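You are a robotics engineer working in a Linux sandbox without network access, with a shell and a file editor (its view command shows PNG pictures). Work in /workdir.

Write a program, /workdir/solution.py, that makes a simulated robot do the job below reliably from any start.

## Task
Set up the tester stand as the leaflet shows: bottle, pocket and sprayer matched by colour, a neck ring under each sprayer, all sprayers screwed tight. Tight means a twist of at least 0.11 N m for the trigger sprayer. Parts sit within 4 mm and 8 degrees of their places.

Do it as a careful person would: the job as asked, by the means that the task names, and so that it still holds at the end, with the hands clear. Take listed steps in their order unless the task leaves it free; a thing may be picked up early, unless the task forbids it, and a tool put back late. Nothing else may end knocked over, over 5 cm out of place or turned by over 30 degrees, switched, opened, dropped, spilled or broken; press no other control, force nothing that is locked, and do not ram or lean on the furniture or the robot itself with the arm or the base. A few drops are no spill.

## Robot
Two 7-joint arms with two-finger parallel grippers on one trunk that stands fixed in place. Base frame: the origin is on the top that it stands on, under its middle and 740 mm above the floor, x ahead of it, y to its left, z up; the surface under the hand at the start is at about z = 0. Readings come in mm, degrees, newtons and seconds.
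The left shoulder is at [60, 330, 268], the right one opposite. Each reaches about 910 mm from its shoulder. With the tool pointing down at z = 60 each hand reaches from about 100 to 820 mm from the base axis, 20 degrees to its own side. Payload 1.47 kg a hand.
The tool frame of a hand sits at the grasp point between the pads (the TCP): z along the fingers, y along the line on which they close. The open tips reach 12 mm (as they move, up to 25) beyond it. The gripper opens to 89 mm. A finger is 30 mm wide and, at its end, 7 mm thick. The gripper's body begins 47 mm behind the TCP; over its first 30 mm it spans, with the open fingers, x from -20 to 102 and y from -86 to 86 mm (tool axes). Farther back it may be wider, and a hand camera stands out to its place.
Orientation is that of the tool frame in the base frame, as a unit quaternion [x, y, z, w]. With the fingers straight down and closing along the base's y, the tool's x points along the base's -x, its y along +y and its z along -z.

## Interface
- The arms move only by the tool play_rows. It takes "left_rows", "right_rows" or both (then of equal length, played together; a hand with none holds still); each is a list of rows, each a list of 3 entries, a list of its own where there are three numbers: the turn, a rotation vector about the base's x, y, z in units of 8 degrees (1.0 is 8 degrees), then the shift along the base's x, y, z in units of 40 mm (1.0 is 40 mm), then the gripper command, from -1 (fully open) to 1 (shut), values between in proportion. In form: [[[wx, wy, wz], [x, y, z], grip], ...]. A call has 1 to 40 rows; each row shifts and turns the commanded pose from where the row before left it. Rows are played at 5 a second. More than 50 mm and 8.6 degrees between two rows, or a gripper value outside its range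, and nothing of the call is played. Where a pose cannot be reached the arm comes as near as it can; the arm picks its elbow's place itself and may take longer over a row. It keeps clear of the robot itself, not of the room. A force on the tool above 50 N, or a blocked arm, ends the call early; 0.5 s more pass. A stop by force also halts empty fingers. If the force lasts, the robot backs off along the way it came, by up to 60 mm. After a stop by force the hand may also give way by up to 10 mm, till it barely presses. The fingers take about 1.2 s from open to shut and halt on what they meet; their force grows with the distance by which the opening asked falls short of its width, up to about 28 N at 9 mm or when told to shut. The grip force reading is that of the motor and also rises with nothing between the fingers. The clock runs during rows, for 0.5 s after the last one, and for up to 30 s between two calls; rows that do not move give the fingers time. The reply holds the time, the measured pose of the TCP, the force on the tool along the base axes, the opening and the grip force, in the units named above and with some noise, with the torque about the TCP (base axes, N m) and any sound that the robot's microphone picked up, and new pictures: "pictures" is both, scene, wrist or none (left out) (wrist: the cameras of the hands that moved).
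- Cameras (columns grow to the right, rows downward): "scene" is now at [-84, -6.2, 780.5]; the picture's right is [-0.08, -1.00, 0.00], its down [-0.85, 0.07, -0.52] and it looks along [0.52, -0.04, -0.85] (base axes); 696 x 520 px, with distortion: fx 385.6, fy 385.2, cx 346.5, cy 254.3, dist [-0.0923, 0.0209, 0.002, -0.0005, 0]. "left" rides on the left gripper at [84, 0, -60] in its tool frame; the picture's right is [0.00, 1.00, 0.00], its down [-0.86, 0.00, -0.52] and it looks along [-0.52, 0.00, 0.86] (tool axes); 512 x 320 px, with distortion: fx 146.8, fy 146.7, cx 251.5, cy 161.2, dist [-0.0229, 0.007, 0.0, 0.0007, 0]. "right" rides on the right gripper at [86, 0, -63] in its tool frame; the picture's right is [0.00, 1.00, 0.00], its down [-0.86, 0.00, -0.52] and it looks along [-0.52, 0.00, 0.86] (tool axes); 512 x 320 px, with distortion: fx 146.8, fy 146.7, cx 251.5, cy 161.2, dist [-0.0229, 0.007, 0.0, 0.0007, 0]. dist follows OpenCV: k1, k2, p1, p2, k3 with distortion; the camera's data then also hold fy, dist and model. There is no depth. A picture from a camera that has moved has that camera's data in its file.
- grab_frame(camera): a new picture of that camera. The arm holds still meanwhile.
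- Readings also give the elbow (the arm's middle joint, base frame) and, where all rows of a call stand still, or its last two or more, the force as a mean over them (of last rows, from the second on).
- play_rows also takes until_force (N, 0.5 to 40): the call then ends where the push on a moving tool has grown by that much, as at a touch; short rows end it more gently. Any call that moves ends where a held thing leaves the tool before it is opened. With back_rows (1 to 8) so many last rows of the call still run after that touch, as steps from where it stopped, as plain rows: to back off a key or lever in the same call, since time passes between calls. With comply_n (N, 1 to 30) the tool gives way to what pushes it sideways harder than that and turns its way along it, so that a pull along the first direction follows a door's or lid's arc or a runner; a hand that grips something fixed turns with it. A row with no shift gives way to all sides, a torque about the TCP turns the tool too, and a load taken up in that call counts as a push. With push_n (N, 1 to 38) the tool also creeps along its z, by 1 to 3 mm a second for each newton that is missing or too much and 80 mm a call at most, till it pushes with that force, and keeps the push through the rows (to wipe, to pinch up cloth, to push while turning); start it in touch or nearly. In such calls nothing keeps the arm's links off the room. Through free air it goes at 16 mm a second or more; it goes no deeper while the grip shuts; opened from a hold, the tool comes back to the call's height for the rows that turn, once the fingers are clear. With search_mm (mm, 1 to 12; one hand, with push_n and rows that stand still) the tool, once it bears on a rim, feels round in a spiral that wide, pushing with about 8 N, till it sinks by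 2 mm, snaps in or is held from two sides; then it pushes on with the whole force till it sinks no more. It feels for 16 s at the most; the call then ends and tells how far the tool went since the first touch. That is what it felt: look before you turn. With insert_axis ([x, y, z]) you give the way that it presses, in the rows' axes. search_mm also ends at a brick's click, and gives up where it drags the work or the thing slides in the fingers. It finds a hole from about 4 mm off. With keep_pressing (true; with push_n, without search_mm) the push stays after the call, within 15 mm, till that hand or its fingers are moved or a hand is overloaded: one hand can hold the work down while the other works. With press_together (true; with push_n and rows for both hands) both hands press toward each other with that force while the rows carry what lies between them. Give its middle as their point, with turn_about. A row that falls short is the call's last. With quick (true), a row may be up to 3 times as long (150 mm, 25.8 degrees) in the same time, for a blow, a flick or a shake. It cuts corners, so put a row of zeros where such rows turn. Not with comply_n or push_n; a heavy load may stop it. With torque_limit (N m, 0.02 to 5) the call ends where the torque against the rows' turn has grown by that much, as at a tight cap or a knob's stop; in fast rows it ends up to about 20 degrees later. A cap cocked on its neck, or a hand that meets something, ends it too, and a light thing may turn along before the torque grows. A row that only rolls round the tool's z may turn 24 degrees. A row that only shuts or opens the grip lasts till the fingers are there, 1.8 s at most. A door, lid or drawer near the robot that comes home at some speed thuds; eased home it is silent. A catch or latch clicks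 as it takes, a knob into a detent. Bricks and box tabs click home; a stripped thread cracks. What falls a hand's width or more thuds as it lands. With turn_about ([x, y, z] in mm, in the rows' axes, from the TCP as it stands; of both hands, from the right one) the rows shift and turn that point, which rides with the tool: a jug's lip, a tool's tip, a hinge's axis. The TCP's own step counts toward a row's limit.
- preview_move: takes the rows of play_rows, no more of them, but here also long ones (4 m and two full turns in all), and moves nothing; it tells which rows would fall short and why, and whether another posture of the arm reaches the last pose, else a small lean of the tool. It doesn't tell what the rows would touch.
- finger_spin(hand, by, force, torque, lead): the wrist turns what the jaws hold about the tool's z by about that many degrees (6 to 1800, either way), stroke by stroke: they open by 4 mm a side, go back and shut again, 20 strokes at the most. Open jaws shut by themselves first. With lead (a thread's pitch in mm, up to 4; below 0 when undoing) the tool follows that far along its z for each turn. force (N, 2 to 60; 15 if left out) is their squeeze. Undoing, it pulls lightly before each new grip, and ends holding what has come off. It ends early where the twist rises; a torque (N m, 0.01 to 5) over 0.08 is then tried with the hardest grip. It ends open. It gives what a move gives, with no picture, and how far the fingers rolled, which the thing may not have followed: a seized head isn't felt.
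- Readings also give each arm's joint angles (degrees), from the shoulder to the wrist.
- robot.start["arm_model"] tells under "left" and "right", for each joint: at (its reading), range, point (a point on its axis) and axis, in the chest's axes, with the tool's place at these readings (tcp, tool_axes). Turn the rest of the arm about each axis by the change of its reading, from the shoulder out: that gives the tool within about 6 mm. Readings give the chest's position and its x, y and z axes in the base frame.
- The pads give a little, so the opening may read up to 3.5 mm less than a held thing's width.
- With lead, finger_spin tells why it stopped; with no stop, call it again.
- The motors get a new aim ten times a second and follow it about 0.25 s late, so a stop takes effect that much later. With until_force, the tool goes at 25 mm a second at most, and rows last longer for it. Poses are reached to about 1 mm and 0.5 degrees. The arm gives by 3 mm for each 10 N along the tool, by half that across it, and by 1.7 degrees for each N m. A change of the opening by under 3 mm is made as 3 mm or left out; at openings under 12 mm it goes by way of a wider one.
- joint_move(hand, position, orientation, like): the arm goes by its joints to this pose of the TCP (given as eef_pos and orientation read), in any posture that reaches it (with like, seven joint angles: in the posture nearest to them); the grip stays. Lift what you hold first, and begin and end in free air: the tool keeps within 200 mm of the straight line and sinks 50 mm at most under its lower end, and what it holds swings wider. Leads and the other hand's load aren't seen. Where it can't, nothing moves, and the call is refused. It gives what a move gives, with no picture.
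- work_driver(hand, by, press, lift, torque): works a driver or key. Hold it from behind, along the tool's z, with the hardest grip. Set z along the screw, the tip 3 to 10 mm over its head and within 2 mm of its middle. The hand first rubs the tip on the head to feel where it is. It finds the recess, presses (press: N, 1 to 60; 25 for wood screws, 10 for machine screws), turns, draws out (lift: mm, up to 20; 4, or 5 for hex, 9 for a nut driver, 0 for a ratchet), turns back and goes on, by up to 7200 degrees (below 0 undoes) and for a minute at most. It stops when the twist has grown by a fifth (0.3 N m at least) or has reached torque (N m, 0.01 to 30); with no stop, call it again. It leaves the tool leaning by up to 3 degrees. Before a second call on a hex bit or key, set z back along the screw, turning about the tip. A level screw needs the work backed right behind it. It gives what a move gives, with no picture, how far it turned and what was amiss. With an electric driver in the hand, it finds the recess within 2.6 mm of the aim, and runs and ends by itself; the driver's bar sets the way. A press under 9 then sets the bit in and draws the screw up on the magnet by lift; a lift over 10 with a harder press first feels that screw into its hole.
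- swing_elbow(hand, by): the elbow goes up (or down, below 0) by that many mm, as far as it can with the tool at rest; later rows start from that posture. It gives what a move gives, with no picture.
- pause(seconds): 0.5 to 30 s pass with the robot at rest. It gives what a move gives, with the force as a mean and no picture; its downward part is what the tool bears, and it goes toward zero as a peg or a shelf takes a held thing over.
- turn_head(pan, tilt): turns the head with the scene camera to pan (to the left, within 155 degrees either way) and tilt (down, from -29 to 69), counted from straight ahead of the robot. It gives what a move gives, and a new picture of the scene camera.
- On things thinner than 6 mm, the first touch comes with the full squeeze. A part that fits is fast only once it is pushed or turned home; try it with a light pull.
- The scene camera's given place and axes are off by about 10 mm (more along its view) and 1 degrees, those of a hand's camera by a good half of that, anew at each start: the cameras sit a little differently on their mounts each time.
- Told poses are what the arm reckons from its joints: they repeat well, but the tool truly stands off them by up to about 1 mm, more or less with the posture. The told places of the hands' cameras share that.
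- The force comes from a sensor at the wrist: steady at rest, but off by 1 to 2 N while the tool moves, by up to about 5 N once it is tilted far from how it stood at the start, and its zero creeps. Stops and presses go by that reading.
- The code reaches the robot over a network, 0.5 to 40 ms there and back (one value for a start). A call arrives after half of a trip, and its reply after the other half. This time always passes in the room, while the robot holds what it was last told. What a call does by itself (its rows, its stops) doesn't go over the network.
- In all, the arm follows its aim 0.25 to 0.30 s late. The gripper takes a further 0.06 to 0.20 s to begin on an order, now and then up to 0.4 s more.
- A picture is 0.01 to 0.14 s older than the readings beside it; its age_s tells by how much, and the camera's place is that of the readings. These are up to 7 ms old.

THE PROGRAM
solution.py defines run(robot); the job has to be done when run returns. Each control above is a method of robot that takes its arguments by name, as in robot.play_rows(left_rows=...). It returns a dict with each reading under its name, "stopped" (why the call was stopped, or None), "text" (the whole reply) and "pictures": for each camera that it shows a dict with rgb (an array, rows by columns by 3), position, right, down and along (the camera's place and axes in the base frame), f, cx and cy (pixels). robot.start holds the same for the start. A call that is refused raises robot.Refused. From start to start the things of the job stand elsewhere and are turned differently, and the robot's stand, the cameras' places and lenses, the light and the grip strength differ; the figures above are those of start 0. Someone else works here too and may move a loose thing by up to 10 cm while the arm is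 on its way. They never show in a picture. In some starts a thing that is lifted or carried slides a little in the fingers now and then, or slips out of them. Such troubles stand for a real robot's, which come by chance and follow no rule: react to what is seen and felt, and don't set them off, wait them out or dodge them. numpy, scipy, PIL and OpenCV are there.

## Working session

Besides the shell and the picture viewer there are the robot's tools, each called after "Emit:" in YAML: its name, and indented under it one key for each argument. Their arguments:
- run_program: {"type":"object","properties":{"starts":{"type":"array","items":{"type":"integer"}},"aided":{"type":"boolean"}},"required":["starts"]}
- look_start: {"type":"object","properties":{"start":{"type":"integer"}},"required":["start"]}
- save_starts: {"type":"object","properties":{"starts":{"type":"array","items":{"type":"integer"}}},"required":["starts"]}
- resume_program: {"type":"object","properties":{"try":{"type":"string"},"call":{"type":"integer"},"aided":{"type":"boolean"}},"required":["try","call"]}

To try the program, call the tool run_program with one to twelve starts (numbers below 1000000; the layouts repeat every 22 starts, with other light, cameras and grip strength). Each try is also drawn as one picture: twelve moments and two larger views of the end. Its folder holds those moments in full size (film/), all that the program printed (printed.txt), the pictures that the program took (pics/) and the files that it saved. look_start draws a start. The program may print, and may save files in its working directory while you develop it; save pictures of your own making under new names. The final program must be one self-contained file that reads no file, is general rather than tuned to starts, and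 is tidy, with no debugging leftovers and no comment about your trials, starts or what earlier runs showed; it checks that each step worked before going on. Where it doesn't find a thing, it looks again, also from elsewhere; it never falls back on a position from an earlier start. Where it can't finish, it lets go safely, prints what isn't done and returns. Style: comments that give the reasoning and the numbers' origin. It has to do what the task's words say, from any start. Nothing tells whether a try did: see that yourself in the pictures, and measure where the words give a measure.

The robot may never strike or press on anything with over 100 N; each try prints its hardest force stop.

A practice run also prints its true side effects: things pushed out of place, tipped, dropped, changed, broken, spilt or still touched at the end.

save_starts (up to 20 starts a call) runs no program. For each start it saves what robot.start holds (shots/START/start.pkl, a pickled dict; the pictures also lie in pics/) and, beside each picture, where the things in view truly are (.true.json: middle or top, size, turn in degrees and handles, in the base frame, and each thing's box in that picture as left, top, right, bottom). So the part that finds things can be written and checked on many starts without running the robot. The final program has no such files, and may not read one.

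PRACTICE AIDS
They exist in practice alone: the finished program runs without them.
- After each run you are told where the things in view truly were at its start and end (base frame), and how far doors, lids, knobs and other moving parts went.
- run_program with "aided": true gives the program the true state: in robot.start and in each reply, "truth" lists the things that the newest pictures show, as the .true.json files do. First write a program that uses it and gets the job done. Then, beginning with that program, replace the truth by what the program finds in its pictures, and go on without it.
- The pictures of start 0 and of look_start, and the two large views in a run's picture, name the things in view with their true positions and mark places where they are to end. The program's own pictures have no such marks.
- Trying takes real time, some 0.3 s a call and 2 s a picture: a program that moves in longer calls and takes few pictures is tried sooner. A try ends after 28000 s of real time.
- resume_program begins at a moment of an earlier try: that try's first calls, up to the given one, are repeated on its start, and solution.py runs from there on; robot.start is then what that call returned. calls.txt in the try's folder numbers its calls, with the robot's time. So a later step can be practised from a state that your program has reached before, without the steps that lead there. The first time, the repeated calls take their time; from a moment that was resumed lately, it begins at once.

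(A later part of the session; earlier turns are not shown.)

```bash
cd /workdir; for s in 132 133 135 138 139 140 141 142; do echo "== $s"; grep -E "TROUBLE|FORCED|placed|TIME CAP|dropped|set down" runs/053_start$s/log.txt | cut -c1-170; done | head -330
```

```text
== 132
[ 16  518s] FORCED DROP white bottle [234.1 246.4 333. ] 12.00
[ 16  518s] TROUBLE the white bottle in its pocket - the left hand was stopped (forced drop) t 164.00
[ 17  522s]   dropped [234.1 246.4 333. ] [([362.0, 150.0, 80.0], 0), ([381.0, 350.0, 80.0], 0), ([448.0, 240.0, 80.0], 0), ([227.0, 249.0, 80.0], 0)]
[ 23  621s] placed white bottle [-0.05  0.12  0.05] [ 0.08 -0.11  0.38] 0.74 off [ 0.2 -0.3 -0.2] t 223.60
[ 24  652s] FORCED DROP red bottle [394.6  79.  338.7] 12.50
[ 24  652s] TROUBLE the red bottle in its pocket - stopped (forced drop) t 247.60
[ 25  656s]   dropped [394.6  79.  338.7] [([353.0, 159.0, 80.0], 0), ([381.0, 350.0, 80.0], 0), ([365.0, 110.0, 32.0], 90), ([342.0, -107.0, 88.0], 0)]
[ 30  890s] set down red bottle [180.   0.   0.] lean 0
[ 33  971s] placed red bottle [ 0.56 -0.25 -0.03] [ 0.07  0.18 -1.21] 0.76 off [-0.  -0.7 -0.3] t 419.10
[ 34 1004s] FORCED DROP green bottle [493.4  15.8 361.8] 11.50
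[ 34 1004s] TROUBLE the green bottle in its pocket - stopped (forced drop) t 448.40
[ 35 1008s]   dropped [493.4  15.8 361.8] [([353.0, 159.0, 80.0], 0), ([428.0, 271.0, 32.0], 90), ([343.0, 9.0, 88.0], 0), ([342.0, -107.0, 88.0], 0)]
[ 41 1158s] placed green bottle [ 0.25  0.46 -0.03] [0.08 0.   0.2 ] 0.77 off [ 0.5 -0.2 -0.3] t 545.90
[ 42 1185s] FORCED DROP blue bottle [430.6  56.8 349.8] 11.50
[ 42 1185s] TROUBLE the blue bottle in its pocket - stopped (forced drop) t 573.60
[ 43 1188s]   dropped [430.6  56.8 349.8] [([250.0, 271.0, 22.0], 90), ([458.0, -107.0, 118.0], 0), ([342.0, 8.0, 88.0], 0), ([342.0, -107.0, 88.0], 0)]
[ 47 1291s] set down blue bottle [180.   79.8  31.6] lean 90
[ 53 1574s] TROUBLE the blue bottle in its pocket - the blue bottle did not come free t 804.60
[ 54 1578s]   dropped [187.  -69.4  89.6] [([193.0, -3.0, 22.0], 90), ([458.0, -107.0, 118.0], 0), ([342.0, 8.0, 88.0], 0), ([342.0, -107.0, 88.0], 0)]
[ 58 1726s] set down blue bottle [140. -40.   0.] lean 0
[ 61 1805s] placed blue bottle [-0.52 -0.49  0.02] [0.29 0.1  0.06] 0.72 off [-0.1  0.8 -0.2] t 965.60
[ 62 1833s] FORCED DROP ring [ 420.  -152.2  299.1] 27.50
[ 62 1833s] TROUBLE a ring on the blue bottle - stopped (forced drop) t 996.40
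[ 63 1836s]   dropped [ 420.  -152.2  299.1] [([199.0, -247.0, 9.0], 0), ([249.0, -221.0, 9.0], 180), ([277.0, -376.0, 9.0], 0), ([337.0, -449.0, 9.0], 0)]
[ 69 1937s] placed ring [ 1.63  1.21 -0.06] [-0.    0.02 -0.  ] 0.76 off [ 0.6 -0.2 -0. ] t 1078.20
[ 72 1995s] placed ring [ 1.05  0.04 -0.03] [ 0.02 -0.01  0.05] 0.79 off [ 0.5 -0.3 -0.1] t 1124.30
[ 75 2050s] placed ring [ 0.51 -0.39 -0.  ] [ 0.02 -0.03 -0.09] 0.79 off [ 0.7 -0.2 -0. ] t 1168.80
[ 76 2099s] set down ring [186.3   6.3  19.9] lean 100
[ 80 2168s] set down ring [184.5   4.5  14.3] lean 45
[ 86 2233s] placed ring [-0.23 -0.36  0.  ] [-0.01 -0.04 -0.02] 0.74 off [0.8 0.2 0.1] t 1342.30
[ 87 2264s] FORCED DROP white sprayer [ 430.5 -319.8  274.8] 14.00
[ 87 2264s] TROUBLE the white sprayer tight on its bottle - the white sprayer did not come free t 1375.00
[ 88 2267s]   dropped [ 430.5 -319.7  274.8] [([531.0, -331.0, 18.0], 94), ([411.0, -204.0, 18.0], 92), ([422.0, -440.0, 96.0], 0), ([422.0, -320.0, 96.0], 0)]
[ 95 2474s] placed white sprayer [-0.07  0.11  0.03] [-0.02  0.04  0.32] 0.69 off [ 0.   0.2 -0.3] t 1573.60
[ 96 2503s] FORCED DROP red sprayer [ 430.  -439.6  347.2] 14.00
[ 96 2503s] TROUBLE the red sprayer tight on its bottle - the right hand was stopped (forced drop) t 1600.30
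[ 97 2506s]   dropped [ 430.  -439.6  347.2] [([531.0, -331.0, 18.0], 94), ([411.0, -204.0, 18.0], 92), ([427.0, -441.0, 101.0], 24), ([334.0, -108.0, 128.0], 0)]
[118 3957s] TROUBLE the red sprayer tight on its bottle - the red sprayer was not found t 1879.00
[140 4969s] TROUBLE the red sprayer tight on its bottle - the red sprayer was not found t 2186.40
[143 5129s] FORCED DROP green sprayer [ 249.6 -171.2  223.4] 0.00
[143 5129s] TROUBLE the green sprayer tight on its bottle - the right hand was stopped (forced drop) t 2331.20
[144 5134s]   dropped [ 249.6 -171.2  223.4] [([531.0, -331.0, 18.0], 94), ([200.0, -216.0, 82.0], 180), ([427.0, -441.0, 101.0], 24), ([334.0, -108.0, 128.0], 0)]
[151 5408s] TIME CAP
== 133
[ 16  536s] FORCED DROP white bottle [396.4  30.  349.9] 12.60
[ 16  536s] TROUBLE the white bottle in its pocket - stopped (forced drop) t 171.10
[ 17  540s]   dropped [396.4  30.1 349.9] [([309.0, 147.0, 80.0], 0), ([357.0, 445.0, 80.0], 0), ([420.0, 136.0, 80.0], 0), ([361.0, -45.0, 74.0], 92)]
[ 22  978s] TROUBLE the white bottle in its pocket - the white bottle does not go in t 429.90
[ 23  988s] set down white bottle [140. -40.   0.] lean 0
[ 26 1185s] placed white bottle [-0.06  0.21  0.01] [-0.1  -0.06 -0.15] 0.71 off [-0.   0.3 -0.2] t 593.40
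[ 27 1221s] FORCED DROP red bottle [342.3   8.3 207.9] 11.50
[ 27 1221s] TROUBLE the red bottle in its pocket - the left hand was stopped (forced drop) t 628.50
[ 28 1224s]   dropped [342.3   8.3 207.8] [([309.0, 147.0, 80.0], 0), ([357.0, 445.0, 80.0], 0), ([342.0, -26.0, 87.0], 44), ([342.0, -108.0, 88.0], 0)]
[ 32 1465s] TROUBLE the red bottle in its pocket - the red bottle did not come free t 717.10
[ 34 1566s] TROUBLE the red bottle in its pocket - the red bottle did not come free t 773.00
[ 36 1599s] FORCED DROP green bottle [357.1 445.3 329.1] 11.50
[ 36 1599s] TROUBLE the green bottle in its pocket - the left hand was stopped (forced drop) t 805.00
[ 37 1602s]   dropped [357.1 445.3 329.1] [([309.0, 147.0, 80.0], 0), ([479.0, 407.0, 32.0], 90), ([343.0, -26.0, 87.0], 44), ([343.0, -109.0, 88.0], 0)]
[ 41 1704s] set down green bottle [140. -40.   0.] lean 0
[ 44 1786s] placed green bottle [ 0.12  0.55 -0.02] [-0.01 -0.05 -0.01] 0.61 off [ 0.1  0.5 -0.3] t 935.50
[ 45 1813s] FORCED DROP blue bottle [308.6 147.4 310.1] 11.50
[ 45 1813s] TROUBLE the blue bottle in its pocket - the left hand was stopped (forced drop) t 965.60
[ 46 1816s]   dropped [308.6 147.4 310.1] [([413.0, 110.0, 22.0], 90), ([458.0, -108.0, 118.0], 0), ([343.0, -26.0, 87.0], 44), ([343.0, -109.0, 88.0], 0)]
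[ 50 1932s] set down blue bottle [140.  -0.  -0.] lean 0
[ 53 2015s] placed blue bottle [-0.9  -0.43 -0.01] [0.1  0.64 0.1 ] 0.68 off [-0.7 -0.5 -0.3] t 1099.80
[ 54 2121s] TROUBLE the red bottle in its pocket - the red bottle did not come free t 1144.00
[ 56 2203s] TROUBLE the red bottle in its pocket - the red bottle did not come free t 1195.80
[ 58 2286s] TROUBLE the red bottle in its pocket - the red bottle did not come free t 1248.50
[ 73 2950s] TROUBLE the red bottle in its pocket - the red bottle did not come free t 1479.70
[ 75 3057s] TROUBLE the red bottle in its pocket - the red bottle did not come free t 1533.00
== 135
[ 16  509s] FORCED DROP white bottle [361.4 159.9 377.9] 11.50
[ 16  509s] TROUBLE the white bottle in its pocket - stopped (forced drop) t 165.40
[ 17  512s]   dropped [361.4 159.9 377.9] [([302.0, 161.0, 80.0], 0), ([415.0, 324.0, 80.0], 0), ([443.0, 159.0, 80.0], 0), ([302.0, 397.0, 32.0], 90)]
[ 23  686s] placed white bottle [ 0.58 -0.03  0.09] [ 0.16 -0.05 -0.61] 0.62 off [ 0.1  0.7 -0.2] t 268.10
[ 24  721s] FORCED DROP red bottle [341.1   9.1 218.7] 11.50
[ 24  721s] TROUBLE the red bottle in its pocket - the left hand was stopped (forced drop) t 297.20
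[ 25  724s]   dropped [341.1   9.1 218.7] [([302.0, 161.0, 80.0], 0), ([415.0, 324.0, 80.0], 0), ([253.0, -18.0, 32.0], 90), ([342.0, -108.0, 88.0], 0)]
[ 29  852s] set down red bottle [140.  80.   0.] lean 0
[ 32  934s] placed red bottle [ 0.71 -0.5  -0.03] [ 0.02  0.18 -0.17] 0.74 off [ 0.4  1.2 -0.3] t 439.80
[ 33  961s] FORCED DROP green bottle [500.6  53.8 362.4] 11.50
[ 33  961s] TROUBLE the green bottle in its pocket - stopped (forced drop) t 464.00
[ 34  965s]   dropped [500.6  53.8 362.4] [([302.0, 161.0, 80.0], 0), ([480.0, 284.0, 32.0], 90), ([342.0, 7.0, 88.0], 0), ([342.0, -108.0, 88.0], 0)]
[ 40 1126s] placed green bottle [ 0.52  0.56 -0.05] [ 0.12 -0.06  0.18] 0.76 off [-0.   1.  -0.3] t 573.00
[ 41 1157s] FORCED DROP blue bottle [458.9   7.2 248.5] 11.50
[ 41 1157s] TROUBLE the blue bottle in its pocket - the left hand was stopped (forced drop) t 604.40
[ 42 1160s]   dropped [458.9   7.2 248.5] [([458.0, 9.0, 118.0], 0), ([458.0, -108.0, 118.0], 0), ([342.0, 7.0, 88.0], 0), ([342.0, -108.0, 88.0], 0)]
[ 48 1239s] placed ring [-1.15  1.2   0.03] [ 0.01 -0.05 -0.03] 0.73 off [-0.3  0.6  0. ] t 684.20
[ 51 1291s] placed ring [ 0.16  0.57 -0.02] [-0.01 -0.02  0.02] 0.80 off [ 0.1  1.4 -0.1] t 727.60
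[ 52 1317s] FORCED DROP ring [ 352.4 -296.2  258.4] 27.20
[ 52 1317s] TROUBLE a ring on the red bottle - stopped (forced drop) t 754.50
[ 53 1321s]   dropped [ 352.4 -296.2  258.4] []
[ 59 1410s] placed ring [-1.01 -0.    0.03] [ 0.02 -0.04  0.  ] 0.79  t 821.20
[ 60 1474s] set down ring [226.3  86.3  19.9] lean 100
[ 64 1548s] set down ring [180.   73.6  14.3] lean 45
[ 70 1627s] placed ring [ 1.22 -0.84 -0.03] [-0.01 -0.01 -0.07] 0.77 off [ 1.2 -0.3  0.1] t 1013.10
[ 71 1670s] FORCED DROP white sprayer [ 341.5 -107.2  376.6] 14.00
[ 71 1670s] TROUBLE the white sprayer tight on its bottle - stopped (forced drop) t 1048.20
[ 72 1673s]   dropped [ 341.5 -107.2  376.6] [([422.0, -380.0, 96.0], 0), ([422.0, -260.0, 96.0], 0), ([405.0, -477.0, 18.0], 94), ([91.0, -461.0, -722.0], 94)]
[ 77 1815s] set down blue sprayer [205.   93.2  16.3] lean 92
[ 77 1823s] FORCED DROP blue sprayer [ 435.4 -324.4  335.1] 64.40
[ 77 1823s] TROUBLE the white sprayer tight on its bottle - stopped (forced drop) t 1140.60
[ 78 1826s]   dropped [ 435.4 -324.4  335.1] [([370.0, -271.0, 82.0], 180), ([422.0, -260.0, 96.0], 0), ([405.0, -477.0, 18.0], 94)]
[123 3886s] TROUBLE the white sprayer tight on its bottle - the white sprayer was not found t 1761.70
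[125 4056s] set down red sprayer [153.   88.4  16.3] lean 92
[131 4474s] placed red sprayer [-0.09  0.6   0.02] [0.01 0.06 0.37] 0.82 off [-1.5 -0.1 -0.5] t 2176.90
[135 4718s] placed green sprayer [-0.28  0.03  0.03] [0.06 0.03 0.47] 0.79 off [-1.2  0.2 -0.5] t 2379.90
[140 4973s] placed blue sprayer [-0.12 -1.04 -0.01] [ 0.17 -0.15  0.36] 0.77 off [-1.1  0.1 -0.5] t 2615.50
[155 5409s] TIME CAP
== 138
[ 16  493s] FORCED DROP white bottle [401.3 336.6 338.7] 11.60
[ 16  493s] TROUBLE the white bottle in its pocket - stopped (forced drop) t 166.70
[ 17  496s]   dropped [401.3 336.6 338.7] [([276.0, 282.0, 80.0], 0), ([265.0, 560.0, 80.0], 0), ([375.0, 336.0, 80.0], 0), ([408.0, 554.0, 22.0], 90)]
[ 21  601s] set down white bottle [ 140. -120.    0.] lean 0
[ 26  740s] placed white bottle [-0.8  -0.47  0.04] [ 0.16  0.06 -0.14] 0.74 off [ 0.6  0.6 -0.2] t 330.90
[ 27  775s] FORCED DROP red bottle [291.8 157.8 217.9] 11.60
[ 27  775s] TROUBLE the red bottle in its pocket - the left hand was stopped (forced drop) t 363.40
[ 28  778s]   dropped [291.8 157.8 217.9] [([276.0, 282.0, 80.0], 0), ([265.0, 560.0, 80.0], 0), ([297.0, 148.0, 105.0], 9), ([291.0, 41.0, 88.0], 0)]
[ 59 1582s] TROUBLE the red bottle in its pocket - the left hand touched something on its way to the red bottle t 730.70
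[ 74 1922s] TROUBLE the red bottle in its pocket - the red bottle was never where it had been seen t 888.50
[ 85 2221s] FORCED DROP green bottle [437.3 358.5 347.8] 12.00
[ 85 2221s] TROUBLE the green bottle in its pocket - stopped (forced drop) t 1023.90
[ 86 2224s]   dropped [437.3 358.5 347.8] [([276.0, 282.0, 80.0], 0), ([259.0, 418.0, 22.0], 90), ([297.0, 149.0, 104.0], 9), ([291.0, 41.0, 88.0], 0)]
[ 90 2357s] set down green bottle [556.4 -63.6  21.5] lean 90
[ 94 2568s] placed green bottle [-0.45 -0.01  0.01] [ 0.13 -0.06 -0.03] 0.65 off [-0.1  0.2 -0.2] t 1243.70
[135 4015s] TROUBLE the blue bottle in its pocket - the blue bottle was never where it had been seen t 1722.30
[186 5337s] TROUBLE the blue bottle in its pocket - the blue bottle was never where it had been seen t 2318.60
[190 5401s] TIME CAP
== 139
[ 16  505s] FORCED DROP white bottle [379.2 -33.9 346.1] 11.60
[ 16  505s] TROUBLE the white bottle in its pocket - stopped (forced drop) t 168.80
[ 17  508s]   dropped [379.2 -33.9 346.1] [([273.0, 175.0, 80.0], 0), ([509.0, 337.0, 80.0], 0), ([519.0, 103.0, 80.0], 0), ([415.0, 235.0, 32.0], 90)]
[ 21  641s] set down white bottle [ 140. -120.    0.] lean 0
[ 24  728s] placed white bottle [-0.06 -0.5   0.06] [0.23 0.19 1.3 ] 0.64 off [ 0.4  0.5 -0.2] t 319.70
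[ 25  756s] FORCED DROP red bottle [517.6 103.3 337.4] 12.50
[ 25  756s] TROUBLE the red bottle in its pocket - the left hand was stopped (forced drop) t 348.20
[ 26  760s]   dropped [517.6 103.3 337.4] [([273.0, 175.0, 80.0], 0), ([509.0, 339.0, 80.0], 0), ([512.0, 233.0, 22.0], 90), ([342.0, -109.0, 88.0], 0)]
[ 33  955s] placed red bottle [-0.48 -0.48 -0.02] [ 0.05 -0.1   0.09] 0.69 off [ 0.1  0.6 -0.3] t 474.50
[ 34  988s] FORCED DROP green bottle [538.   84.  350.4] 11.60
[ 34  988s] TROUBLE the green bottle in its pocket - stopped (forced drop) t 506.40
[ 35  992s]   dropped [538.   84.  350.4] [([273.0, 175.0, 80.0], 0), ([538.0, 88.0, 22.0], 90), ([342.0, 7.0, 88.0], 0), ([342.0, -109.0, 88.0], 0)]
[ 39 1104s] set down green bottle [380. 160.   0.] lean 0
[ 42 1182s] placed green bottle [-1.89  0.68  0.01] [-0.15  0.66 -0.41] 0.59 off [-1.4  0.6 -0.2] t 634.80
[ 43 1205s] FORCED DROP blue bottle [276.5 172.5 313.4] 11.60
[ 43 1205s] TROUBLE the blue bottle in its pocket - the left hand was stopped (forced drop) t 656.60
[ 44 1209s]   dropped [276.5 172.5 313.4] [([273.0, 176.0, 80.0], 0), ([458.0, -108.0, 118.0], 0), ([342.0, 7.0, 88.0], 0), ([342.0, -109.0, 88.0], 0)]
[ 52 1309s] placed blue bottle [ 0.44  0.65 -0.01] [-0.08 -0.01  0.01] 0.63 off [ 0.  -0.4 -0.3] t 743.50
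[ 55 1363s] placed ring [-0.51  0.95  0.02] [ 0.03 -0.06 -0.03] 0.71 off [0.5 0.6 0. ] t 795.80
[ 58 1411s] placed ring [ 0.67 -0.17 -0.  ] [ 0.02 -0.02  0.05] 0.70 off [-0.1  0.6  0. ] t 835.00
[ 59 1430s] TROUBLE a ring on the red bottle - the right hand did not get hold of the ring t 857.70
[ 62 1488s] FORCED DROP ring [349.9 -93.9 254.3] 27.50
[ 62 1488s] TROUBLE a ring on the red bottle - stopped (forced drop) t 905.80
[ 63 1491s]   dropped [349.9 -93.9 254.3] []
[ 69 1575s] placed ring [ 0.84  0.01 -0.03] [ 0.05 -0.   -0.04] 0.67  t 976.20
[ 70 1627s] set down ring [268.9 120.   19.9] lean 100
[ 74 1706s] set down ring [264.5 124.5  14.3] lean 45
[ 80 1796s] placed ring [0.41 0.47 0.01] [-0.02 -0.01 -0.01] 0.68 off [0.  0.8 0.1] t 1168.40
[ 84 2042s] placed white sprayer [-0.16  0.21  0.02] [0.01 0.04 0.24] 0.69 off [-0.  -0.1 -0.4] t 1382.90
[ 85 2076s] FORCED DROP red sprayer [ 458.9 -329.2  377.8] 13.90
[ 85 2076s] TROUBLE the red sprayer tight on its bottle - stopped (forced drop) t 1411.50
[ 86 2079s]   dropped [ 458.9 -329.2  377.8] [([423.0, -379.0, 96.0], 0), ([452.0, -179.0, 20.0], 91), ([424.0, -530.0, 13.0], 87), ([334.0, -108.0, 128.0], 0)]
[ 94 2408s] placed red sprayer [-1.37 -0.21 -0.  ] [ 0.02 -0.31  0.87] 0.67 off [-1.2  0.5 -0.5] t 1688.50
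[ 95 2517s] FORCED DROP green sprayer [ 443.9 -176.6  254.6] 0.00
[ 95 2517s] TROUBLE the green sprayer tight on its bottle - stopped (forced drop) t 1749.80
[ 96 2521s]   dropped [ 443.9 -176.6  254.6] [([423.0, -379.0, 96.0], 0), ([337.0, -153.0, 38.0], 108), ([334.0, 8.0, 128.0], 0), ([334.0, -109.0, 128.0], 0)]
[113 3093s] TROUBLE the green sprayer tight on its bottle - the green sprayer was never where it had been seen t 2021.80
[120 3774s] TROUBLE the green sprayer tight on its bottle - no hand can get at the green sprayer t 2188.70
[126 4083s] placed blue sprayer [ 1.08 -0.54  0.01] [ 0.1   0.22 -0.58] 0.79 off [-0.8 -0.7 -0.5] t 2452.70
[126 4143s] TROUBLE the green sprayer tight on its bottle - no hand can get at the green sprayer t 2452.70
[127 4212s] TROUBLE the green sprayer tight on its bottle - no hand can get at the green sprayer t 2479.30
[128 4279s] TROUBLE the green sprayer tight on its bottle - no hand can get at the green sprayer t 2506.90
[129 4319s] TROUBLE the green sprayer tight on its bottle - no hand can get at the green sprayer t 2533.60
[130 4379s] TROUBLE the green sprayer tight on its bottle - no hand can get at the green sprayer t 2559.30
== 140
[ 16  504s] FORCED DROP white bottle [369.4  11.5 359.2] 11.50
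[ 16  504s] TROUBLE the white bottle in its pocket - stopped (forced drop) t 165.80
[ 17  507s]   dropped [369.4  11.5 359.2] [([327.0, 153.0, 80.0], 0), ([399.0, 363.0, 80.0], 0), ([382.0, 259.0, 22.0], 90), ([474.0, 122.0, 22.0], 90)]
[ 24  721s] placed white bottle [-0.72  0.42  0.04] [-0.03 -0.1  -0.06] 0.72 off [ 1.1 -0.7 -0.2] t 298.60
[ 25  824s] FORCED DROP red bottle [272.6  75.9 243.6] 51.10
[ 25  824s] TROUBLE the red bottle in its pocket - stopped (forced drop) t 363.50
[ 26  828s]   dropped [272.6  75.9 243.6] [([326.0, 152.0, 80.0], 0), ([399.0, 363.0, 80.0], 0), ([236.0, -10.0, 41.0], 78), ([341.0, -107.0, 88.0], 0)]
[ 31  987s] TROUBLE the red bottle in its pocket - the left hand did not get hold of the red bottle t 472.10
[ 32  995s] set down red bottle [140.  119.7  21.5] lean 90
[ 33 1121s] set down red bottle [140.   0.   0.] lean 0
[ 36 1199s] placed red bottle [ 0.44  0.26 -0.03] [-0.    0.08 -0.69] 0.79 off [ 0.2 -0.9 -0.3] t 627.10
[ 38 1246s] FORCED DROP green bottle [501.1 160.5 368.8] 11.50
[ 38 1246s] TROUBLE the green bottle in its pocket - stopped (forced drop) t 666.20
[ 39 1249s]   dropped [501.1 160.5 368.8] [([326.0, 152.0, 80.0], 0), ([464.0, 193.0, 32.0], 90), ([343.0, 9.0, 88.0], 0), ([341.0, -107.0, 88.0], 0)]
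[ 43 1360s] set down green bottle [140. -40.  -0.] lean 0
[ 46 1436s] placed green bottle [ 0.44  0.28 -0.01] [-0.08 -0.05 -0.2 ] 0.73 off [ 0.3 -0.9 -0.3] t 796.80
[ 47 1475s] FORCED DROP blue bottle [458.3   7.9 339.9] 11.50
[ 47 1475s] TROUBLE the blue bottle in its pocket - stopped (forced drop) t 828.80
[ 48 1479s]   dropped [458.3   7.9 339.9] [([253.0, 136.0, 22.0], 90), ([459.0, -107.0, 118.0], 0), ([343.0, 9.0, 88.0], 0), ([341.0, -107.0, 88.0], 0)]
[ 55 1677s] placed blue bottle [-0.46  0.55  0.02] [-0.04 -0.04 -0.23] 0.65 off [ 0.3 -0.6 -0.2] t 959.50
[ 58 1724s] placed ring [ 0.09 -0.29  0.03] [ 0.01 -0.01  0.01] 0.82 off [1.4 0.2 0. ] t 1004.60
[ 59 1749s] FORCED DROP ring [ 252.3 -281.1  245.3] 27.20
[ 59 1749s] TROUBLE a ring on the green bottle - the right hand was stopped (forced drop) t 1028.70
[ 60 1752s]   dropped [ 252.3 -281.1  245.3] [([457.0, 8.0, 173.0], 0), ([324.0, -270.0, 18.0], 100), ([263.0, -399.0, 9.0], 0), ([327.0, -505.0, 9.0], 0)]
[ 66 1822s] placed ring [-0.58 -0.73  0.05] [ 0.04 -0.02  0.04] 0.77 off [0.6 0.5 0. ] t 1090.70
[ 67 1850s] FORCED DROP ring [ 330.2 -506.8  157.4] 27.50
[ 67 1850s] TROUBLE a ring on the red bottle - the right hand was stopped (forced drop) t 1121.40
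[ 68 1854s]   dropped [ 330.2 -506.8  157.4] [([457.0, 8.0, 173.0], 0), ([324.0, -270.0, 18.0], 100), ([458.0, -109.0, 173.0], 0), ([336.0, -510.0, 9.0], 0)]
[ 74 1928s] placed ring [ 1.2  -0.46 -0.01] [ 0.02 -0.01  0.03] 0.79 off [ 1.5 -0.4 -0. ] t 1187.00
[ 75 1967s] set down ring [144.5   4.5  14.3] lean 45
[ 81 2077s] placed ring [ 0.65  0.01 -0.02] [ 0.02  0.03 -0.02] 0.76 off [0.7 0.3 0. ] t 1312.40
[ 85 2301s] placed white sprayer [ 0.86 -0.05 -0.01] [ 0.02  0.15 -0.46] 0.72 off [ 0.4 -0.5 -0.4] t 1501.80
[ 86 2336s] FORCED DROP red sprayer [ 457.4 -211.   379.3] 14.00
[ 86 2336s] TROUBLE the red sprayer tight on its bottle - stopped (forced drop) t 1531.40
[ 87 2339s]   dropped [ 457.4 -211.   379.3] [([422.0, -380.0, 96.0], 0), ([423.0, -184.0, 18.0], 93), ([472.0, -259.0, -687.0], 106), ([334.0, -108.0, 128.0], 0)]
[108 3798s] TROUBLE the red sprayer tight on its bottle - the red sprayer was not found t 1802.60
[130 4860s] TROUBLE the red sprayer tight on its bottle - the red sprayer was not found t 2107.00
[132 4935s] FORCED DROP green sprayer [ 377.4 -181.5  133. ] 0.00
[132 4935s] TROUBLE the green sprayer tight on its bottle - the green sprayer did not come free t 2187.90
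[133 4939s]   dropped [ 377.4 -181.5  133. ] [([422.0, -380.0, 96.0], 0), ([410.0, -171.0, 36.0], 97), ([334.0, -108.0, 128.0], 0)]
[138 5062s] TROUBLE the green sprayer tight on its bottle - the green sprayer is not to be seen in the right hand t 2298.90
[139 5068s] set down green sprayer [148.3  67.   16.3] lean 92
[143 5405s] TIME CAP
== 141
[ 16  512s] FORCED DROP white bottle [271.6 474.7 332.2] 12.30
[ 16  512s] TROUBLE the white bottle in its pocket - the left hand was stopped (forced drop) t 155.20
[ 17  516s]   dropped [271.6 474.7 332.2] [([182.0, 412.0, 80.0], 0), ([376.0, 664.0, 80.0], 0), ([371.0, 462.0, 80.0], 0), ([334.0, 601.0, 22.0], 90)]
[ 24  736s] placed white bottle [-1.04  0.65  0.05] [-0.01 -0.16  0.02] 0.75 off [-1.  -0.4 -0.2] t 286.80
[ 25  767s] FORCED DROP red bottle [371.2 462.4 309. ] 12.30
[ 25  767s] TROUBLE the red bottle in its pocket - the left hand was stopped (forced drop) t 315.50
[ 26  771s]   dropped [371.2 462.4 309. ] [([182.0, 412.0, 80.0], 0), ([376.0, 664.0, 80.0], 0), ([478.0, 491.0, 22.0], 90), ([342.0, 193.0, 88.0], 0)]
[ 30  883s] set down red bottle [180. -40.   0.] lean 0
[ 33  973s] placed red bottle [-0.19 -0.3  -0.01] [ 0.1  -0.16 -0.05] 0.73 off [-0.1 -0.4 -0.3] t 442.80
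[ 34 1000s] FORCED DROP green bottle [478.4 475.3 340.2] 11.50
[ 34 1000s] TROUBLE the green bottle in its pocket - stopped (forced drop) t 465.60
[ 35 1004s]   dropped [478.4 475.3 340.2] [([182.0, 412.0, 80.0], 0), ([477.0, 459.0, 32.0], 90), ([342.0, 308.0, 88.0], 0), ([342.0, 193.0, 88.0], 0)]
[ 39 1121s] set down green bottle [180.  -0.  -0.] lean 0
[ 42 1198s] placed green bottle [-0.98  0.5   0.03] [ 0.03 -0.11  0.19] 0.70 off [-0.9 -0.7 -0.2] t 593.10
[ 43 1232s] FORCED DROP blue bottle [314.  410.8 370.2] 11.50
[ 43 1232s] TROUBLE the blue bottle in its pocket - stopped (forced drop) t 623.70
[ 44 1235s]   dropped [314.  410.8 370.2] [([197.0, 258.0, 22.0], 90), ([458.0, 193.0, 118.0], 0), ([342.0, 308.0, 88.0], 0), ([342.0, 193.0, 88.0], 0)]
[ 50 1406s] placed blue bottle [ 0.55 -0.8   0.05] [-0.05  0.12  0.11] 0.77 off [ 0.7  0.1 -0.2] t 729.00
[ 53 1458s] placed ring [-0.04  0.53  0.01] [-0.02 -0.03  0.05] 0.76 off [ 0.7 -0.4  0.1] t 781.80
[ 56 1501s] placed ring [-0.47  0.6   0.03] [-0.01 -0.01 -0.08] 0.76 off [-0.5 -0.1  0.1] t 820.30
[ 57 1539s] FORCED DROP ring [319.7  67.8 245.1] 27.70
[ 57 1539s] TROUBLE a ring on the red bottle - stopped (forced drop) t 853.30
[ 58 1542s]   dropped [319.7  67.8 245.1] [([458.0, 308.0, 173.0], 0), ([457.0, 193.0, 173.0], 0), ([403.0, 27.0, 9.0], 180), ([214.0, -163.0, 9.0], 0)]
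[ 62 1601s] TROUBLE a ring on the red bottle - the right hand did not get hold of the ring t 913.00
[ 67 1686s] placed ring [-0.18  1.1   0.01] [-0.02 -0.02 -0.  ] 0.73 off [-0.4 -0.4  0. ] t 973.00
[ 68 1790s] set down green sprayer [ 429.9 -140.8  122.5] lean 0
[ 68 1796s] FORCED DROP green sprayer [ 439.2 -103.5  351.2] 14.00
[ 68 1796s] TROUBLE a ring on the white bottle - stopped (forced drop) t 1037.00
[ 69 1800s]   dropped [ 439.2 -103.5  351.2] [([507.0, -72.0, 18.0], 94), ([574.0, 141.0, 82.0], 180), ([388.0, -209.0, 18.0], 93), ([422.0, -20.0, 96.0], 0)]
[ 76 2183s] set down ring [266.3   6.3  19.9] lean 100
[ 80 2248s] set down ring [260.    6.4  14.3] lean 45
[ 86 2338s] placed ring [ 0.92  0.29 -0.02] [ 0.    0.01 -0.04] 0.76 off [-0.2 -0.1  0. ] t 1313.10
[ 92 2604s] placed white sprayer [ 0.47 -0.6   0.02] [0.09 0.12 0.06] 0.62 off [-0.3  0.1 -0.4] t 1511.30
[ 93 2700s] FORCED DROP red sprayer [ 364.6 -220.4  226.7] 0.00
[ 93 2700s] TROUBLE the red sprayer tight on its bottle - the right hand was stopped (forced drop) t 1560.10
[ 94 2704s]   dropped [ 364.7 -220.4  226.7] [([477.0, -60.0, 18.0], 94), ([574.0, 141.0, 82.0], 180), ([641.0, -158.0, 18.0], 94), ([334.0, 192.0, 128.0], 0)]
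[103 3103s] placed red sprayer [-0.03 -0.59  0.01] [0.04 0.05 0.03] 0.85 off [-1.1 -0.4 -0.4] t 1857.30
[109 3431s] placed green sprayer [ 0.99 -0.21 -0.01] [0.05 0.16 0.31] 0.78 off [-1.2  0.1 -0.4] t 2114.90
[110 3586s] FORCED DROP blue sprayer [489.7 -57.9 146.3] 0.00
[110 3586s] TROUBLE the blue sprayer tight on its bottle - the blue sprayer did not come free t 2180.80
[111 3590s]   dropped [489.7 -57.9 146.3] [([516.0, -41.0, 18.0], 94), ([450.0, 192.0, 158.0], 0), ([334.0, 308.0, 128.0], 0), ([334.0, 192.0, 128.0], 0)]
[119 4030s] placed blue sprayer [-1.23  0.05  0.05] [ 0.   -0.12  0.16] 0.84 off [-0.6 -1.  -0.4] t 2477.50
[120 4117s] set down post [180.   0.   8.] lean 90
[127 4310s] placed post [ 0.21  0.19 -0.02] [0.06 0.07 0.05] 0.66 off [ 0.3  0.1 -0. ] t 2679.70
[128 4338s] FORCED DROP sign [355.7 433.8 362.4] 0.00
[128 4338s] TROUBLE the sign on the post - stopped (forced drop) t 2707.60
[129 4342s]   dropped [355.7 433.9 362.4] [([353.0, 622.0, 9.0], 99)]
[133 4455s] set down sign [303.9  -0.   16.3] lean 99
[138 4635s] placed sign [-0.42  0.04 -0.01] [ 0.02 -0.12  0.4 ] 0.89 off [ 0.  -0.  -0.5] t 2911.80
== 142
[ 16  513s] FORCED DROP white bottle [349.1  45.1 339. ] 12.00
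[ 16  513s] TROUBLE the white bottle in its pocket - stopped (forced drop) t 166.40
[ 17  517s]   dropped [349.1  45.1 339. ] [([323.0, 322.0, 80.0], 0), ([345.0, 468.0, 80.0], 0), ([419.0, 267.0, 80.0], 0), ([298.0, 247.0, 22.0], 90)]
[ 21  670s] set down white bottle [ 500. -120.    0.] lean 0
[ 24  759s] placed white bottle [-1.06  0.54  0.04] [ 0.19 -0.18 -0.28] 0.77 off [-0.7  0.6 -0.2] t 310.60
[ 25  800s] FORCED DROP red bottle [291.8 109.3 339. ] 11.60
[ 25  800s] TROUBLE the red bottle in its pocket - stopped (forced drop) t 344.90
[ 26  804s]   dropped [291.9 109.3 339. ] [([323.0, 322.0, 80.0], 0), ([345.0, 468.0, 80.0], 0), ([242.0, 253.0, 22.0], 90), ([291.0, -7.0, 88.0], 0)]
[ 30  928s] set down red bottle [ 500. -120.    0.] lean 0
[ 33 1045s] placed red bottle [-0.71 -0.41 -0.01] [ 0.08 -0.12 -0.15] 0.74 off [-1.   0.6 -0.3] t 499.30
[ 34 1083s] FORCED DROP green bottle [343.3 467.7 252.5] 11.60
[ 34 1083s] TROUBLE the green bottle in its pocket - the left hand was stopped (forced drop) t 526.60
[ 35 1087s]   dropped [343.3 467.7 252.5] [([323.0, 322.0, 80.0], 0), ([344.0, 465.0, 80.0], 0), ([292.0, 108.0, 88.0], 0), ([291.0, -7.0, 88.0], 0)]
[ 41 1164s] placed green bottle [0.68 0.56 0.02] [-0.07  0.22 -0.57] 0.69 off [ 0.1  2.3 -0.2] t 587.10
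[ 42 1190s] FORCED DROP blue bottle [411.2 106.5 342.1] 11.60
[ 42 1190s] TROUBLE the blue bottle in its pocket - stopped (forced drop) t 611.60
[ 43 1194s]   dropped [411.2 106.5 342.1] [([363.0, 319.0, 22.0], 90), ([408.0, -9.0, 118.0], 0), ([292.0, 108.0, 88.0], 0), ([291.0, -7.0, 88.0], 0)]
[ 47 1304s] set down blue bottle [340. 240.   0.] lean 0
[ 47 1318s] TROUBLE the blue bottle in its pocket - the left hand was stopped (left hand): the held thing left the tool; the commanded pose is now the measured one t 685.
[ 48 1322s]   dropped [336.8 282.3 252.4] [([364.0, 238.0, 32.0], 90), ([408.0, -9.0, 118.0], 0), ([292.0, 108.0, 88.0], 0), ([291.0, -7.0, 88.0], 0)]
[ 52 1487s] set down blue bottle [ 500. -120.    0.] lean 0
[ 55 1577s] placed blue bottle [-0.46 -0.62  0.01] [0.1  0.14 0.6 ] 0.71 off [-1.7  0.1 -0.2] t 830.60
[ 58 1626s] placed ring [-0.29  0.91  0.02] [ 0.01 -0.04  0.04] 0.79 off [0.1 0.9 0. ] t 872.20
[ 61 1679s] placed ring [-0.49 -0.4   0.04] [ 0.03 -0.05 -0.06] 0.74 off [-0.2  1.9  0.1] t 912.90
[ 64 1720s] placed ring [-0.77  0.49  0.  ] [ 0.02 -0.03  0.  ] 0.81 off [-0.9  1.  -0. ] t 952.00
[ 67 1763s] placed ring [-0.16  0.09 -0.01] [ 0.02 -0.01  0.02] 0.74 off [-1.   0.5  0. ] t 992.40
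[ 73 2011s] placed white sprayer [-0.04 -0.42  0.03] [ 0.06  0.05 -0.11] 0.72 off [-1.2  0.9 -0.4] t 1196.70
[ 78 2261s] placed red sprayer [0.78 1.25 0.01] [-0.2   0.18 -0.09] 0.83 off [-1.8  0.2 -0.5] t 1409.80
[ 79 2339s] FORCED DROP green sprayer [566.3 108.5 250.4] 0.00
[ 79 2339s] TROUBLE the green sprayer tight on its bottle - the left hand was stopped (forced drop) t 1468.60
[ 80 2342s]   dropped [566.3 108.5 250.4] [([372.0, -280.0, 96.0], 0), ([595.0, -32.0, 82.0], 180), ([284.0, 108.0, 128.0], 0), ([284.0, -8.0, 128.0], 0)]
[ 91 2938s] placed green sprayer [0.34 0.19 0.02] [-0.03 -0.07  0.  ] 0.77 off [-0.9  0.3 -0.4] t 1826.30
[ 96 3221s] placed blue sprayer [-0.56  1.13  0.03] [-0.19 -0.01 -0.16] 0.84 off [-1.2 -0.1 -0.4] t 2056.50
[103 3428s] placed post [-0.43  0.39 -0.03] [-0.16 -0.01  0.09] 0.74 off [-0.9  1.3 -0. ] t 2203.60
[104 3474s] FORCED DROP sign [ 67.1 233.3 470.1] 0.00
[104 3474s] TROUBLE the sign on the post - stopped (forced drop) t 2248.10
[105 3478s]   dropped [ 67.1 233.3 470.1] []
[108 3503s] TROUBLE the sign on the post - no hand can get at the sign t 2263.30
[109 3511s] TROUBLE the sign on the post - no hand can get at the sign t 2270.10
[110 3518s] TROUBLE the sign on the post - no hand can get at the sign t 2273.80
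[111 3525s] TROUBLE the sign on the post - no hand can get at the sign t 2277.50
[112 3531s] TROUBLE the sign on the post - no hand can get at the sign t 2281.20
[113 3537s] TROUBLE the sign on the post - no hand can get at the sign t 2284.80
[114 3543s] TROUBLE the sign on the post - no hand can get at the sign t 2288.40
```

```bash
cd /workdir; awk '/FORCED DROP red/{f=1} f' runs/053_start138/log.txt | cut -c1-200 | head -90
```

```text
[ 27  775s] FORCED DROP red bottle [291.8 157.8 217.9] 11.60
[ 27  775s] TROUBLE the red bottle in its pocket - the left hand was stopped (forced drop) t 363.40
[ 28  778s]   dropped [291.8 157.8 217.9] [([276.0, 282.0, 80.0], 0), ([265.0, 560.0, 80.0], 0), ([297.0, 148.0, 105.0], 9), ([291.0, 41.0, 88.0], 0)]
[ 31  799s] find red bottle [310.8 161.1  79.7] lean 0 [0.03 0.02 0.05 0.03 0.03 0.03 0.03 0.01 0.25 0.29 0.03 0.14 0.03 0.21
 0.   0.28 0.3  0.31] off [ 13.8  13.1 -25.3]
[ 31  882s] find red bottle [308.3 157.4 114.5] lean 51 [0.24 0.21 0.22 0.21 0.18 0.2  0.11 0.1  0.09 0.06 0.15 0.15 0.11 0.19
 0.2  0.2  0.18 0.22 0.21 0.05 0.25 0.16 0.15 0.2  0.26 0.22 0.22 0.19
 0.15 0.22 0.02 0.03 0.01 0.26 0.18 0.21] off [11.3  9.4  9.5]
[ 34  916s] find red bottle [299.2 152.9  79.7] lean 0 [0.09 0.07 0.06 0.07 0.04 0.09 0.1  0.08 0.   0.11 0.3  0.04 0.   0.28
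 0.   0.34 0.37 0.34] off [  2.2   4.9 -25.3]
[ 34  964s] find red bottle [291.2 125.5 138.1] lean 72 [0.11 0.03 0.17 0.08 0.09 0.11 0.13 0.13 0.12 0.14 0.08 0.13 0.1  0.08
 0.   0.09 0.09 0.06 0.19 0.09 0.09 0.08 0.06 0.07 0.19 0.08 0.03 0.17
 0.15 0.09 0.   0.05 0.   0.17 0.1  0.08] off [ -5.8 -22.5  33.1]
[ 37 1005s] find red bottle [291.4 149.2 144.6] lean 2 [0.   0.04 0.   0.   0.04 0.   0.   0.   0.   0.   0.   0.   0.   0.57
 0.   0.27 0.17 0.31] off [-5.6  1.2 39.6]
[ 37 1012s] pick red bottle left [293.5 150.4 218.7] tilt 2 46 0.00 [ 36. -34.   0. 149.   2.  66.  -6.]
[ 38 1028s]   see red bottle [-1.26  0.25  0.02] 0.13 off [-6.9  1.4 39.6]
[ 38 1029s] find red bottle [290.1 149.2 144.6] lean 1 [0.01 0.17 0.13 0.12 0.11 0.   0.   0.   0.18 0.   0.17 0.13 0.11] off [-6.9  1.2 39.6]
[ 41 1057s] find red bottle [311.1 161.2  79.8] lean 0 [0.02 0.01 0.03 0.02 0.04 0.03 0.2  0.26 0.07 0.02 0.02 0.15 0.05 0.19
 0.   0.25 0.26 0.33] off [ 14.1  13.2 -25.2]
[ 41 1124s] find red bottle [305.1 153.  116.5] lean 52 [0.08 0.2  0.23 0.08 0.13 0.21 0.19 0.21 0.09 0.18 0.22 0.21 0.11 0.16
 0.16 0.15 0.18 0.2  0.17 0.16 0.19 0.15 0.25 0.16 0.19 0.15 0.24 0.16
 0.22 0.19 0.03 0.14 0.01 0.25 0.19 0.18] off [ 8.1  5.  11.5]
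[ 44 1158s] find red bottle [300.2 156.3  79.7] lean 0 [0.1  0.09 0.08 0.14 0.11 0.09 0.08 0.04 0.07 0.07 0.35 0.   0.   0.32
 0.   0.36 0.34 0.29] off [  3.2   8.3 -25.3]
[ 44 1210s] find red bottle [291.6 125.3 137.6] lean 72 [0.07 0.1  0.03 0.07 0.15 0.11 0.1  0.12 0.09 0.11 0.09 0.12 0.16 0.1
 0.06 0.11 0.1  0.05 0.17 0.07 0.   0.07 0.08 0.1  0.06 0.   0.09 0.09
 0.14 0.06 0.02 0.   0.   0.17 0.1  0.08] off [ -5.4 -22.7  32.6]
[ 47 1245s] find red bottle [291.7 150.  144.6] lean 3 [0.   0.   0.   0.   0.   0.   0.   0.   0.   0.   0.   0.   0.   0.58
 0.   0.38 0.18 0.27] off [-5.3  2.  39.6]
[ 47 1249s] pick red bottle left [295.1 151.5 218.7] tilt 3 46 0.00 [ 35. -33.   0. 148.   3.  67.   8.]
[ 48 1259s]   see red bottle [ 2.5   0.14 -0.  ] 0.25 off [-2.8  2.2 39.6]
[ 48 1264s] find red bottle [291.8 149.9 144.7] lean 5 [0.05 0.2  0.05 0.   0.01 0.   0.   0.   0.31 0.   0.28 0.27 0.18] off [-5.2  1.9 39.7]
[ 51 1289s] find red bottle [311.3 162.5  79.8] lean 0 [0.03 0.03 0.02 0.03 0.04 0.26 0.02 0.18 0.01 0.02 0.02 0.07 0.   0.2
 0.   0.25 0.26 0.32] off [ 14.3  14.5 -25.2]
[ 51 1393s] find red bottle [307.1 191.6 104.9] lean 111 [0.09 0.08 0.22 0.21 0.18 0.09 0.22 0.25 0.12 0.17 0.22 0.14 0.18 0.22
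 0.16 0.18 0.22 0.12 0.17 0.24 0.11 0.15 0.23 0.13 0.21 0.2  0.09 0.22
 0.25 0.19 0.02 0.02 0.04 0.18 0.23 0.21] off [10.1 43.6 -0.1]
[ 54 1423s] find red bottle [302.  151.4  79.8] lean 0 [0.09 0.08 0.04 0.12 0.08 0.09 0.04 0.14 0.12 0.11 0.36 0.   0.   0.26
 0.   0.3  0.3  0.29] off [  5.    3.4 -25.2]
[ 54 1513s] find red bottle [294.8 154.8 147.3] lean 56 [0.08 0.09 0.09 0.11 0.11 0.07 0.13 0.16 0.06 0.15 0.09 0.13 0.08 0.15
 0.09 0.14 0.09 0.09 0.1  0.   0.14 0.15 0.   0.08 0.07 0.13 0.09 0.1
 0.04 0.03 0.   0.   0.   0.14 0.1  0.09] off [-2.2  6.8 42.3]
[ 57 1549s] find red bottle [291.6 148.5 144.6] lean 3 [0.03 0.01 0.02 0.01 0.02 0.   0.   0.   0.   0.   0.   0.   0.   0.66
 0.   0.31 0.24 0.31] off [-5.4  0.5 39.6]
[ 57 1553s] pick red bottle left [294.9 149.8 218.7] tilt 3 46 0.00 [ 36. -33.   0. 148.   3.  66. -20.]
[ 58 1565s]   see red bottle [ 2.83  0.12 -0.01] 0.24 off [-2.6  0.6 39.6]
[ 58 1566s] find red bottle [292.3 144.   79.7] lean 0 [0.   0.51 0.08 0.   0.07 0.   0.   0.   0.23 0.   0.48 0.48 0.46] off [ -4.7  -4.  -25.3]
[ 58 1570s] pick red bottle left [292.3 144.  153.9] tilt 0 46 0.00 [ 39. -29.   0. 157.   0.  52.  -6.]
[ 59 1576s]   see red bottle [-4.9  4.1  0. ] 0.47 off [ -9.6   0.1 -25.2]
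[ 59 1582s] TROUBLE the red bottle in its pocket - the left hand touched something on its way to the red bottle t 730.70
[ 60 1594s] pick red bottle left [287.4 148.1 153.9] tilt 0 46 0.00 [ 39. -31.   0. 158.   0.  53.   9.]
[ 61 1599s]   see red bottle [-2.63  1.23  0.  ] 0.39 off [-12.2   0.3 -24.2]
[ 61 1601s] find red bottle [287.6 146.5  79.8] lean 0 [0.14 0.17 0.33 0.12 0.06 0.   0.   0.   0.41 0.   0.42 0.48 0.4 ] off [ -9.4  -2.5 -24.2]
[ 61 1607s] pick red bottle left [287.6 146.5 153.9] tilt 0 46 0.00 [ 39. -30.   0. 158.   0.  53.  28.]
[ 62 1613s]   see red bottle [-1.4 -4.9  0. ] 0.32 off [-10.9  -7.4 -24.2]
[ 62 1615s] find red bottle [282.  143.7  79.8] lean 0 [0.19 0.04 0.1  0.13 0.16 0.   0.   0.   0.38 0.   0.38 0.38 0.41] off [-15.   -5.3 -24.2]
[ 65 1638s] find red bottle [300.3 145.3  79.8] lean 0 [0.03 0.03 0.03 0.05 0.03 0.03 0.06 0.02 0.2  0.27 0.03 0.02 0.   0.27
 0.   0.29 0.3  0.25] off [  3.3  -3.7 -24.2]
[ 65 1705s] find red bottle [314.2 193.6  89.9] lean 117 [0.2  0.08 0.2  0.22 0.09 0.25 0.22 0.2  0.11 0.26 0.23 0.18 0.11 0.18
 0.16 0.21 0.19 0.18 0.18 0.21 0.16 0.21 0.22 0.14 0.16 0.15 0.06 0.08
 0.21 0.16 0.05 0.09 0.1  0.19 0.22 0.23] off [ 17.2  44.6 -14.1]
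[ 68 1742s] find red bottle [300.1 159.1  79.7] lean 0 [0.09 0.12 0.1  0.1  0.05 0.07 0.1  0.06 0.05 0.22 0.36 0.   0.   0.24
 0.   0.33 0.29 0.32] off [  3.1  10.1 -24.3]
[ 68 1814s] find red bottle [296.6 169.4 132.9] lean 119 [0.07 0.09 0.09 0.11 0.08 0.13 0.15 0.09 0.09 0.1  0.15 0.14 0.16 0.15
 0.01 0.17 0.11 0.1  0.1  0.23 0.13 0.04 0.12 0.08 0.08 0.17 0.11 0.12
 0.1  0.06 0.   0.04 0.   0.1  0.13 0.13] off [-0.4 20.4 28.9]
[ 71 1852s] find red bottle [296.1 159.   79.8] lean 0 [0.   0.02 0.01 0.   0.   0.   0.   0.   0.   0.   0.   0.   0.   0.32
 0.   0.51 0.6  0.52] off [ -0.9  10.  -24.2]
[ 71 1861s] pick red bottle left [296.1 159.  153.9] tilt 0 46 0.00 [ 36. -31.   0. 158.   0.  53. -16.]
[ 72 1877s]   see red bottle [ 1.46 -1.14 -0.  ] 0.23 off [  0.6   8.9 -24.2]
[ 72 1881s] find red bottle [288.7 149.6  79.8] lean 0 [0.14 0.36 0.39 0.25 0.08 0.   0.   0.   0.25 0.   0.33 0.42 0.47] off [ -8.3   0.6 -24.2]
[ 72 1893s] pick red bottle left [288.7 149.6 153.9] tilt 0 46 0.00 [ 38. -31.   0. 158.   0.  53. -34.]
[ 73 1899s]   see red bottle [4.3 2.7 0. ] 0.37 off [ -3.9   3.3 -24.2]
[ 73 1902s] find red bottle [295.6 152.6  79.8] lean 0 [0.2  0.2  0.24 0.06 0.33 0.   0.   0.   0.5  0.   0.36 0.36 0.34] off [ -1.4   3.6 -24.2]
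[ 73 1913s] pick red bottle left [295.6 152.6 153.9] tilt 0 46 0.00 [ 37. -30.   0. 157.   0.  52.  43.]
[ 74 1920s]   see red bottle [ 2.85 -1.77 -0.  ] 0.27 off [  1.5   1.9 -24.2]
[ 74 1922s] find red bottle [299.  150.8  79.8] lean 0 [0.2  0.14 0.2  0.12 0.19 0.   0.   0.   0.27 0.   0.28 0.23 0.27] off [  2.    1.8 -24.2]
[ 74 1922s] TROUBLE the red bottle in its pocket - the red bottle was never where it had been seen t 888.50
[ 78 1945s] find red bottle [298.  150.6  79.8] lean 0 [0.03 0.03 0.02 0.02 0.03 0.03 0.01 0.2  0.29 0.01 0.02 0.03 0.08 0.29
 0.   0.29 0.32 0.29] off [  1.    1.6 -24.2]
[ 78 2008s] find red bottle [306.2 155.4 115.8] lean 51 [0.2  0.21 0.2  0.09 0.21 0.2  0.21 0.2  0.19 0.23 0.22 0.08 0.15 0.1
 0.16 0.2  0.19 0.21 0.11 0.15 0.12 0.2  0.23 0.18 0.15 0.1  0.15 0.19
 0.25 0.08 0.01 0.03 0.04 0.25 0.21 0.23] off [ 9.2  6.4 11.8]
[ 81 2048s] find red bottle [299.4 154.1  79.8] lean 0 [0.07 0.09 0.06 0.06 0.1  0.08 0.06 0.   0.1  0.1  0.36 0.   0.   0.4
 0.   0.32 0.35 0.3 ] off [  2.4   5.1 -24.2]
[ 81 2156s] find red bottle [291.6 115.1 139.6] lean 69 [0.09 0.08 0.12 0.08 0.13 0.15 0.1  0.12 0.09 0.11 0.1  0.13 0.   0.11
 0.02 0.14 0.   0.1  0.07 0.15 0.19 0.15 0.06 0.09 0.09 0.04 0.09 0.17
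 0.21 0.1  0.   0.01 0.   0.18 0.1  0.1 ] off [ -5.4 -33.9  35.6]
[ 84 2191s] find red bottle [297.8 148.7  79.8] lean 0 [0.   0.   0.   0.03 0.   0.   0.   0.   0.   0.   0.   0.   0.01 0.5
```

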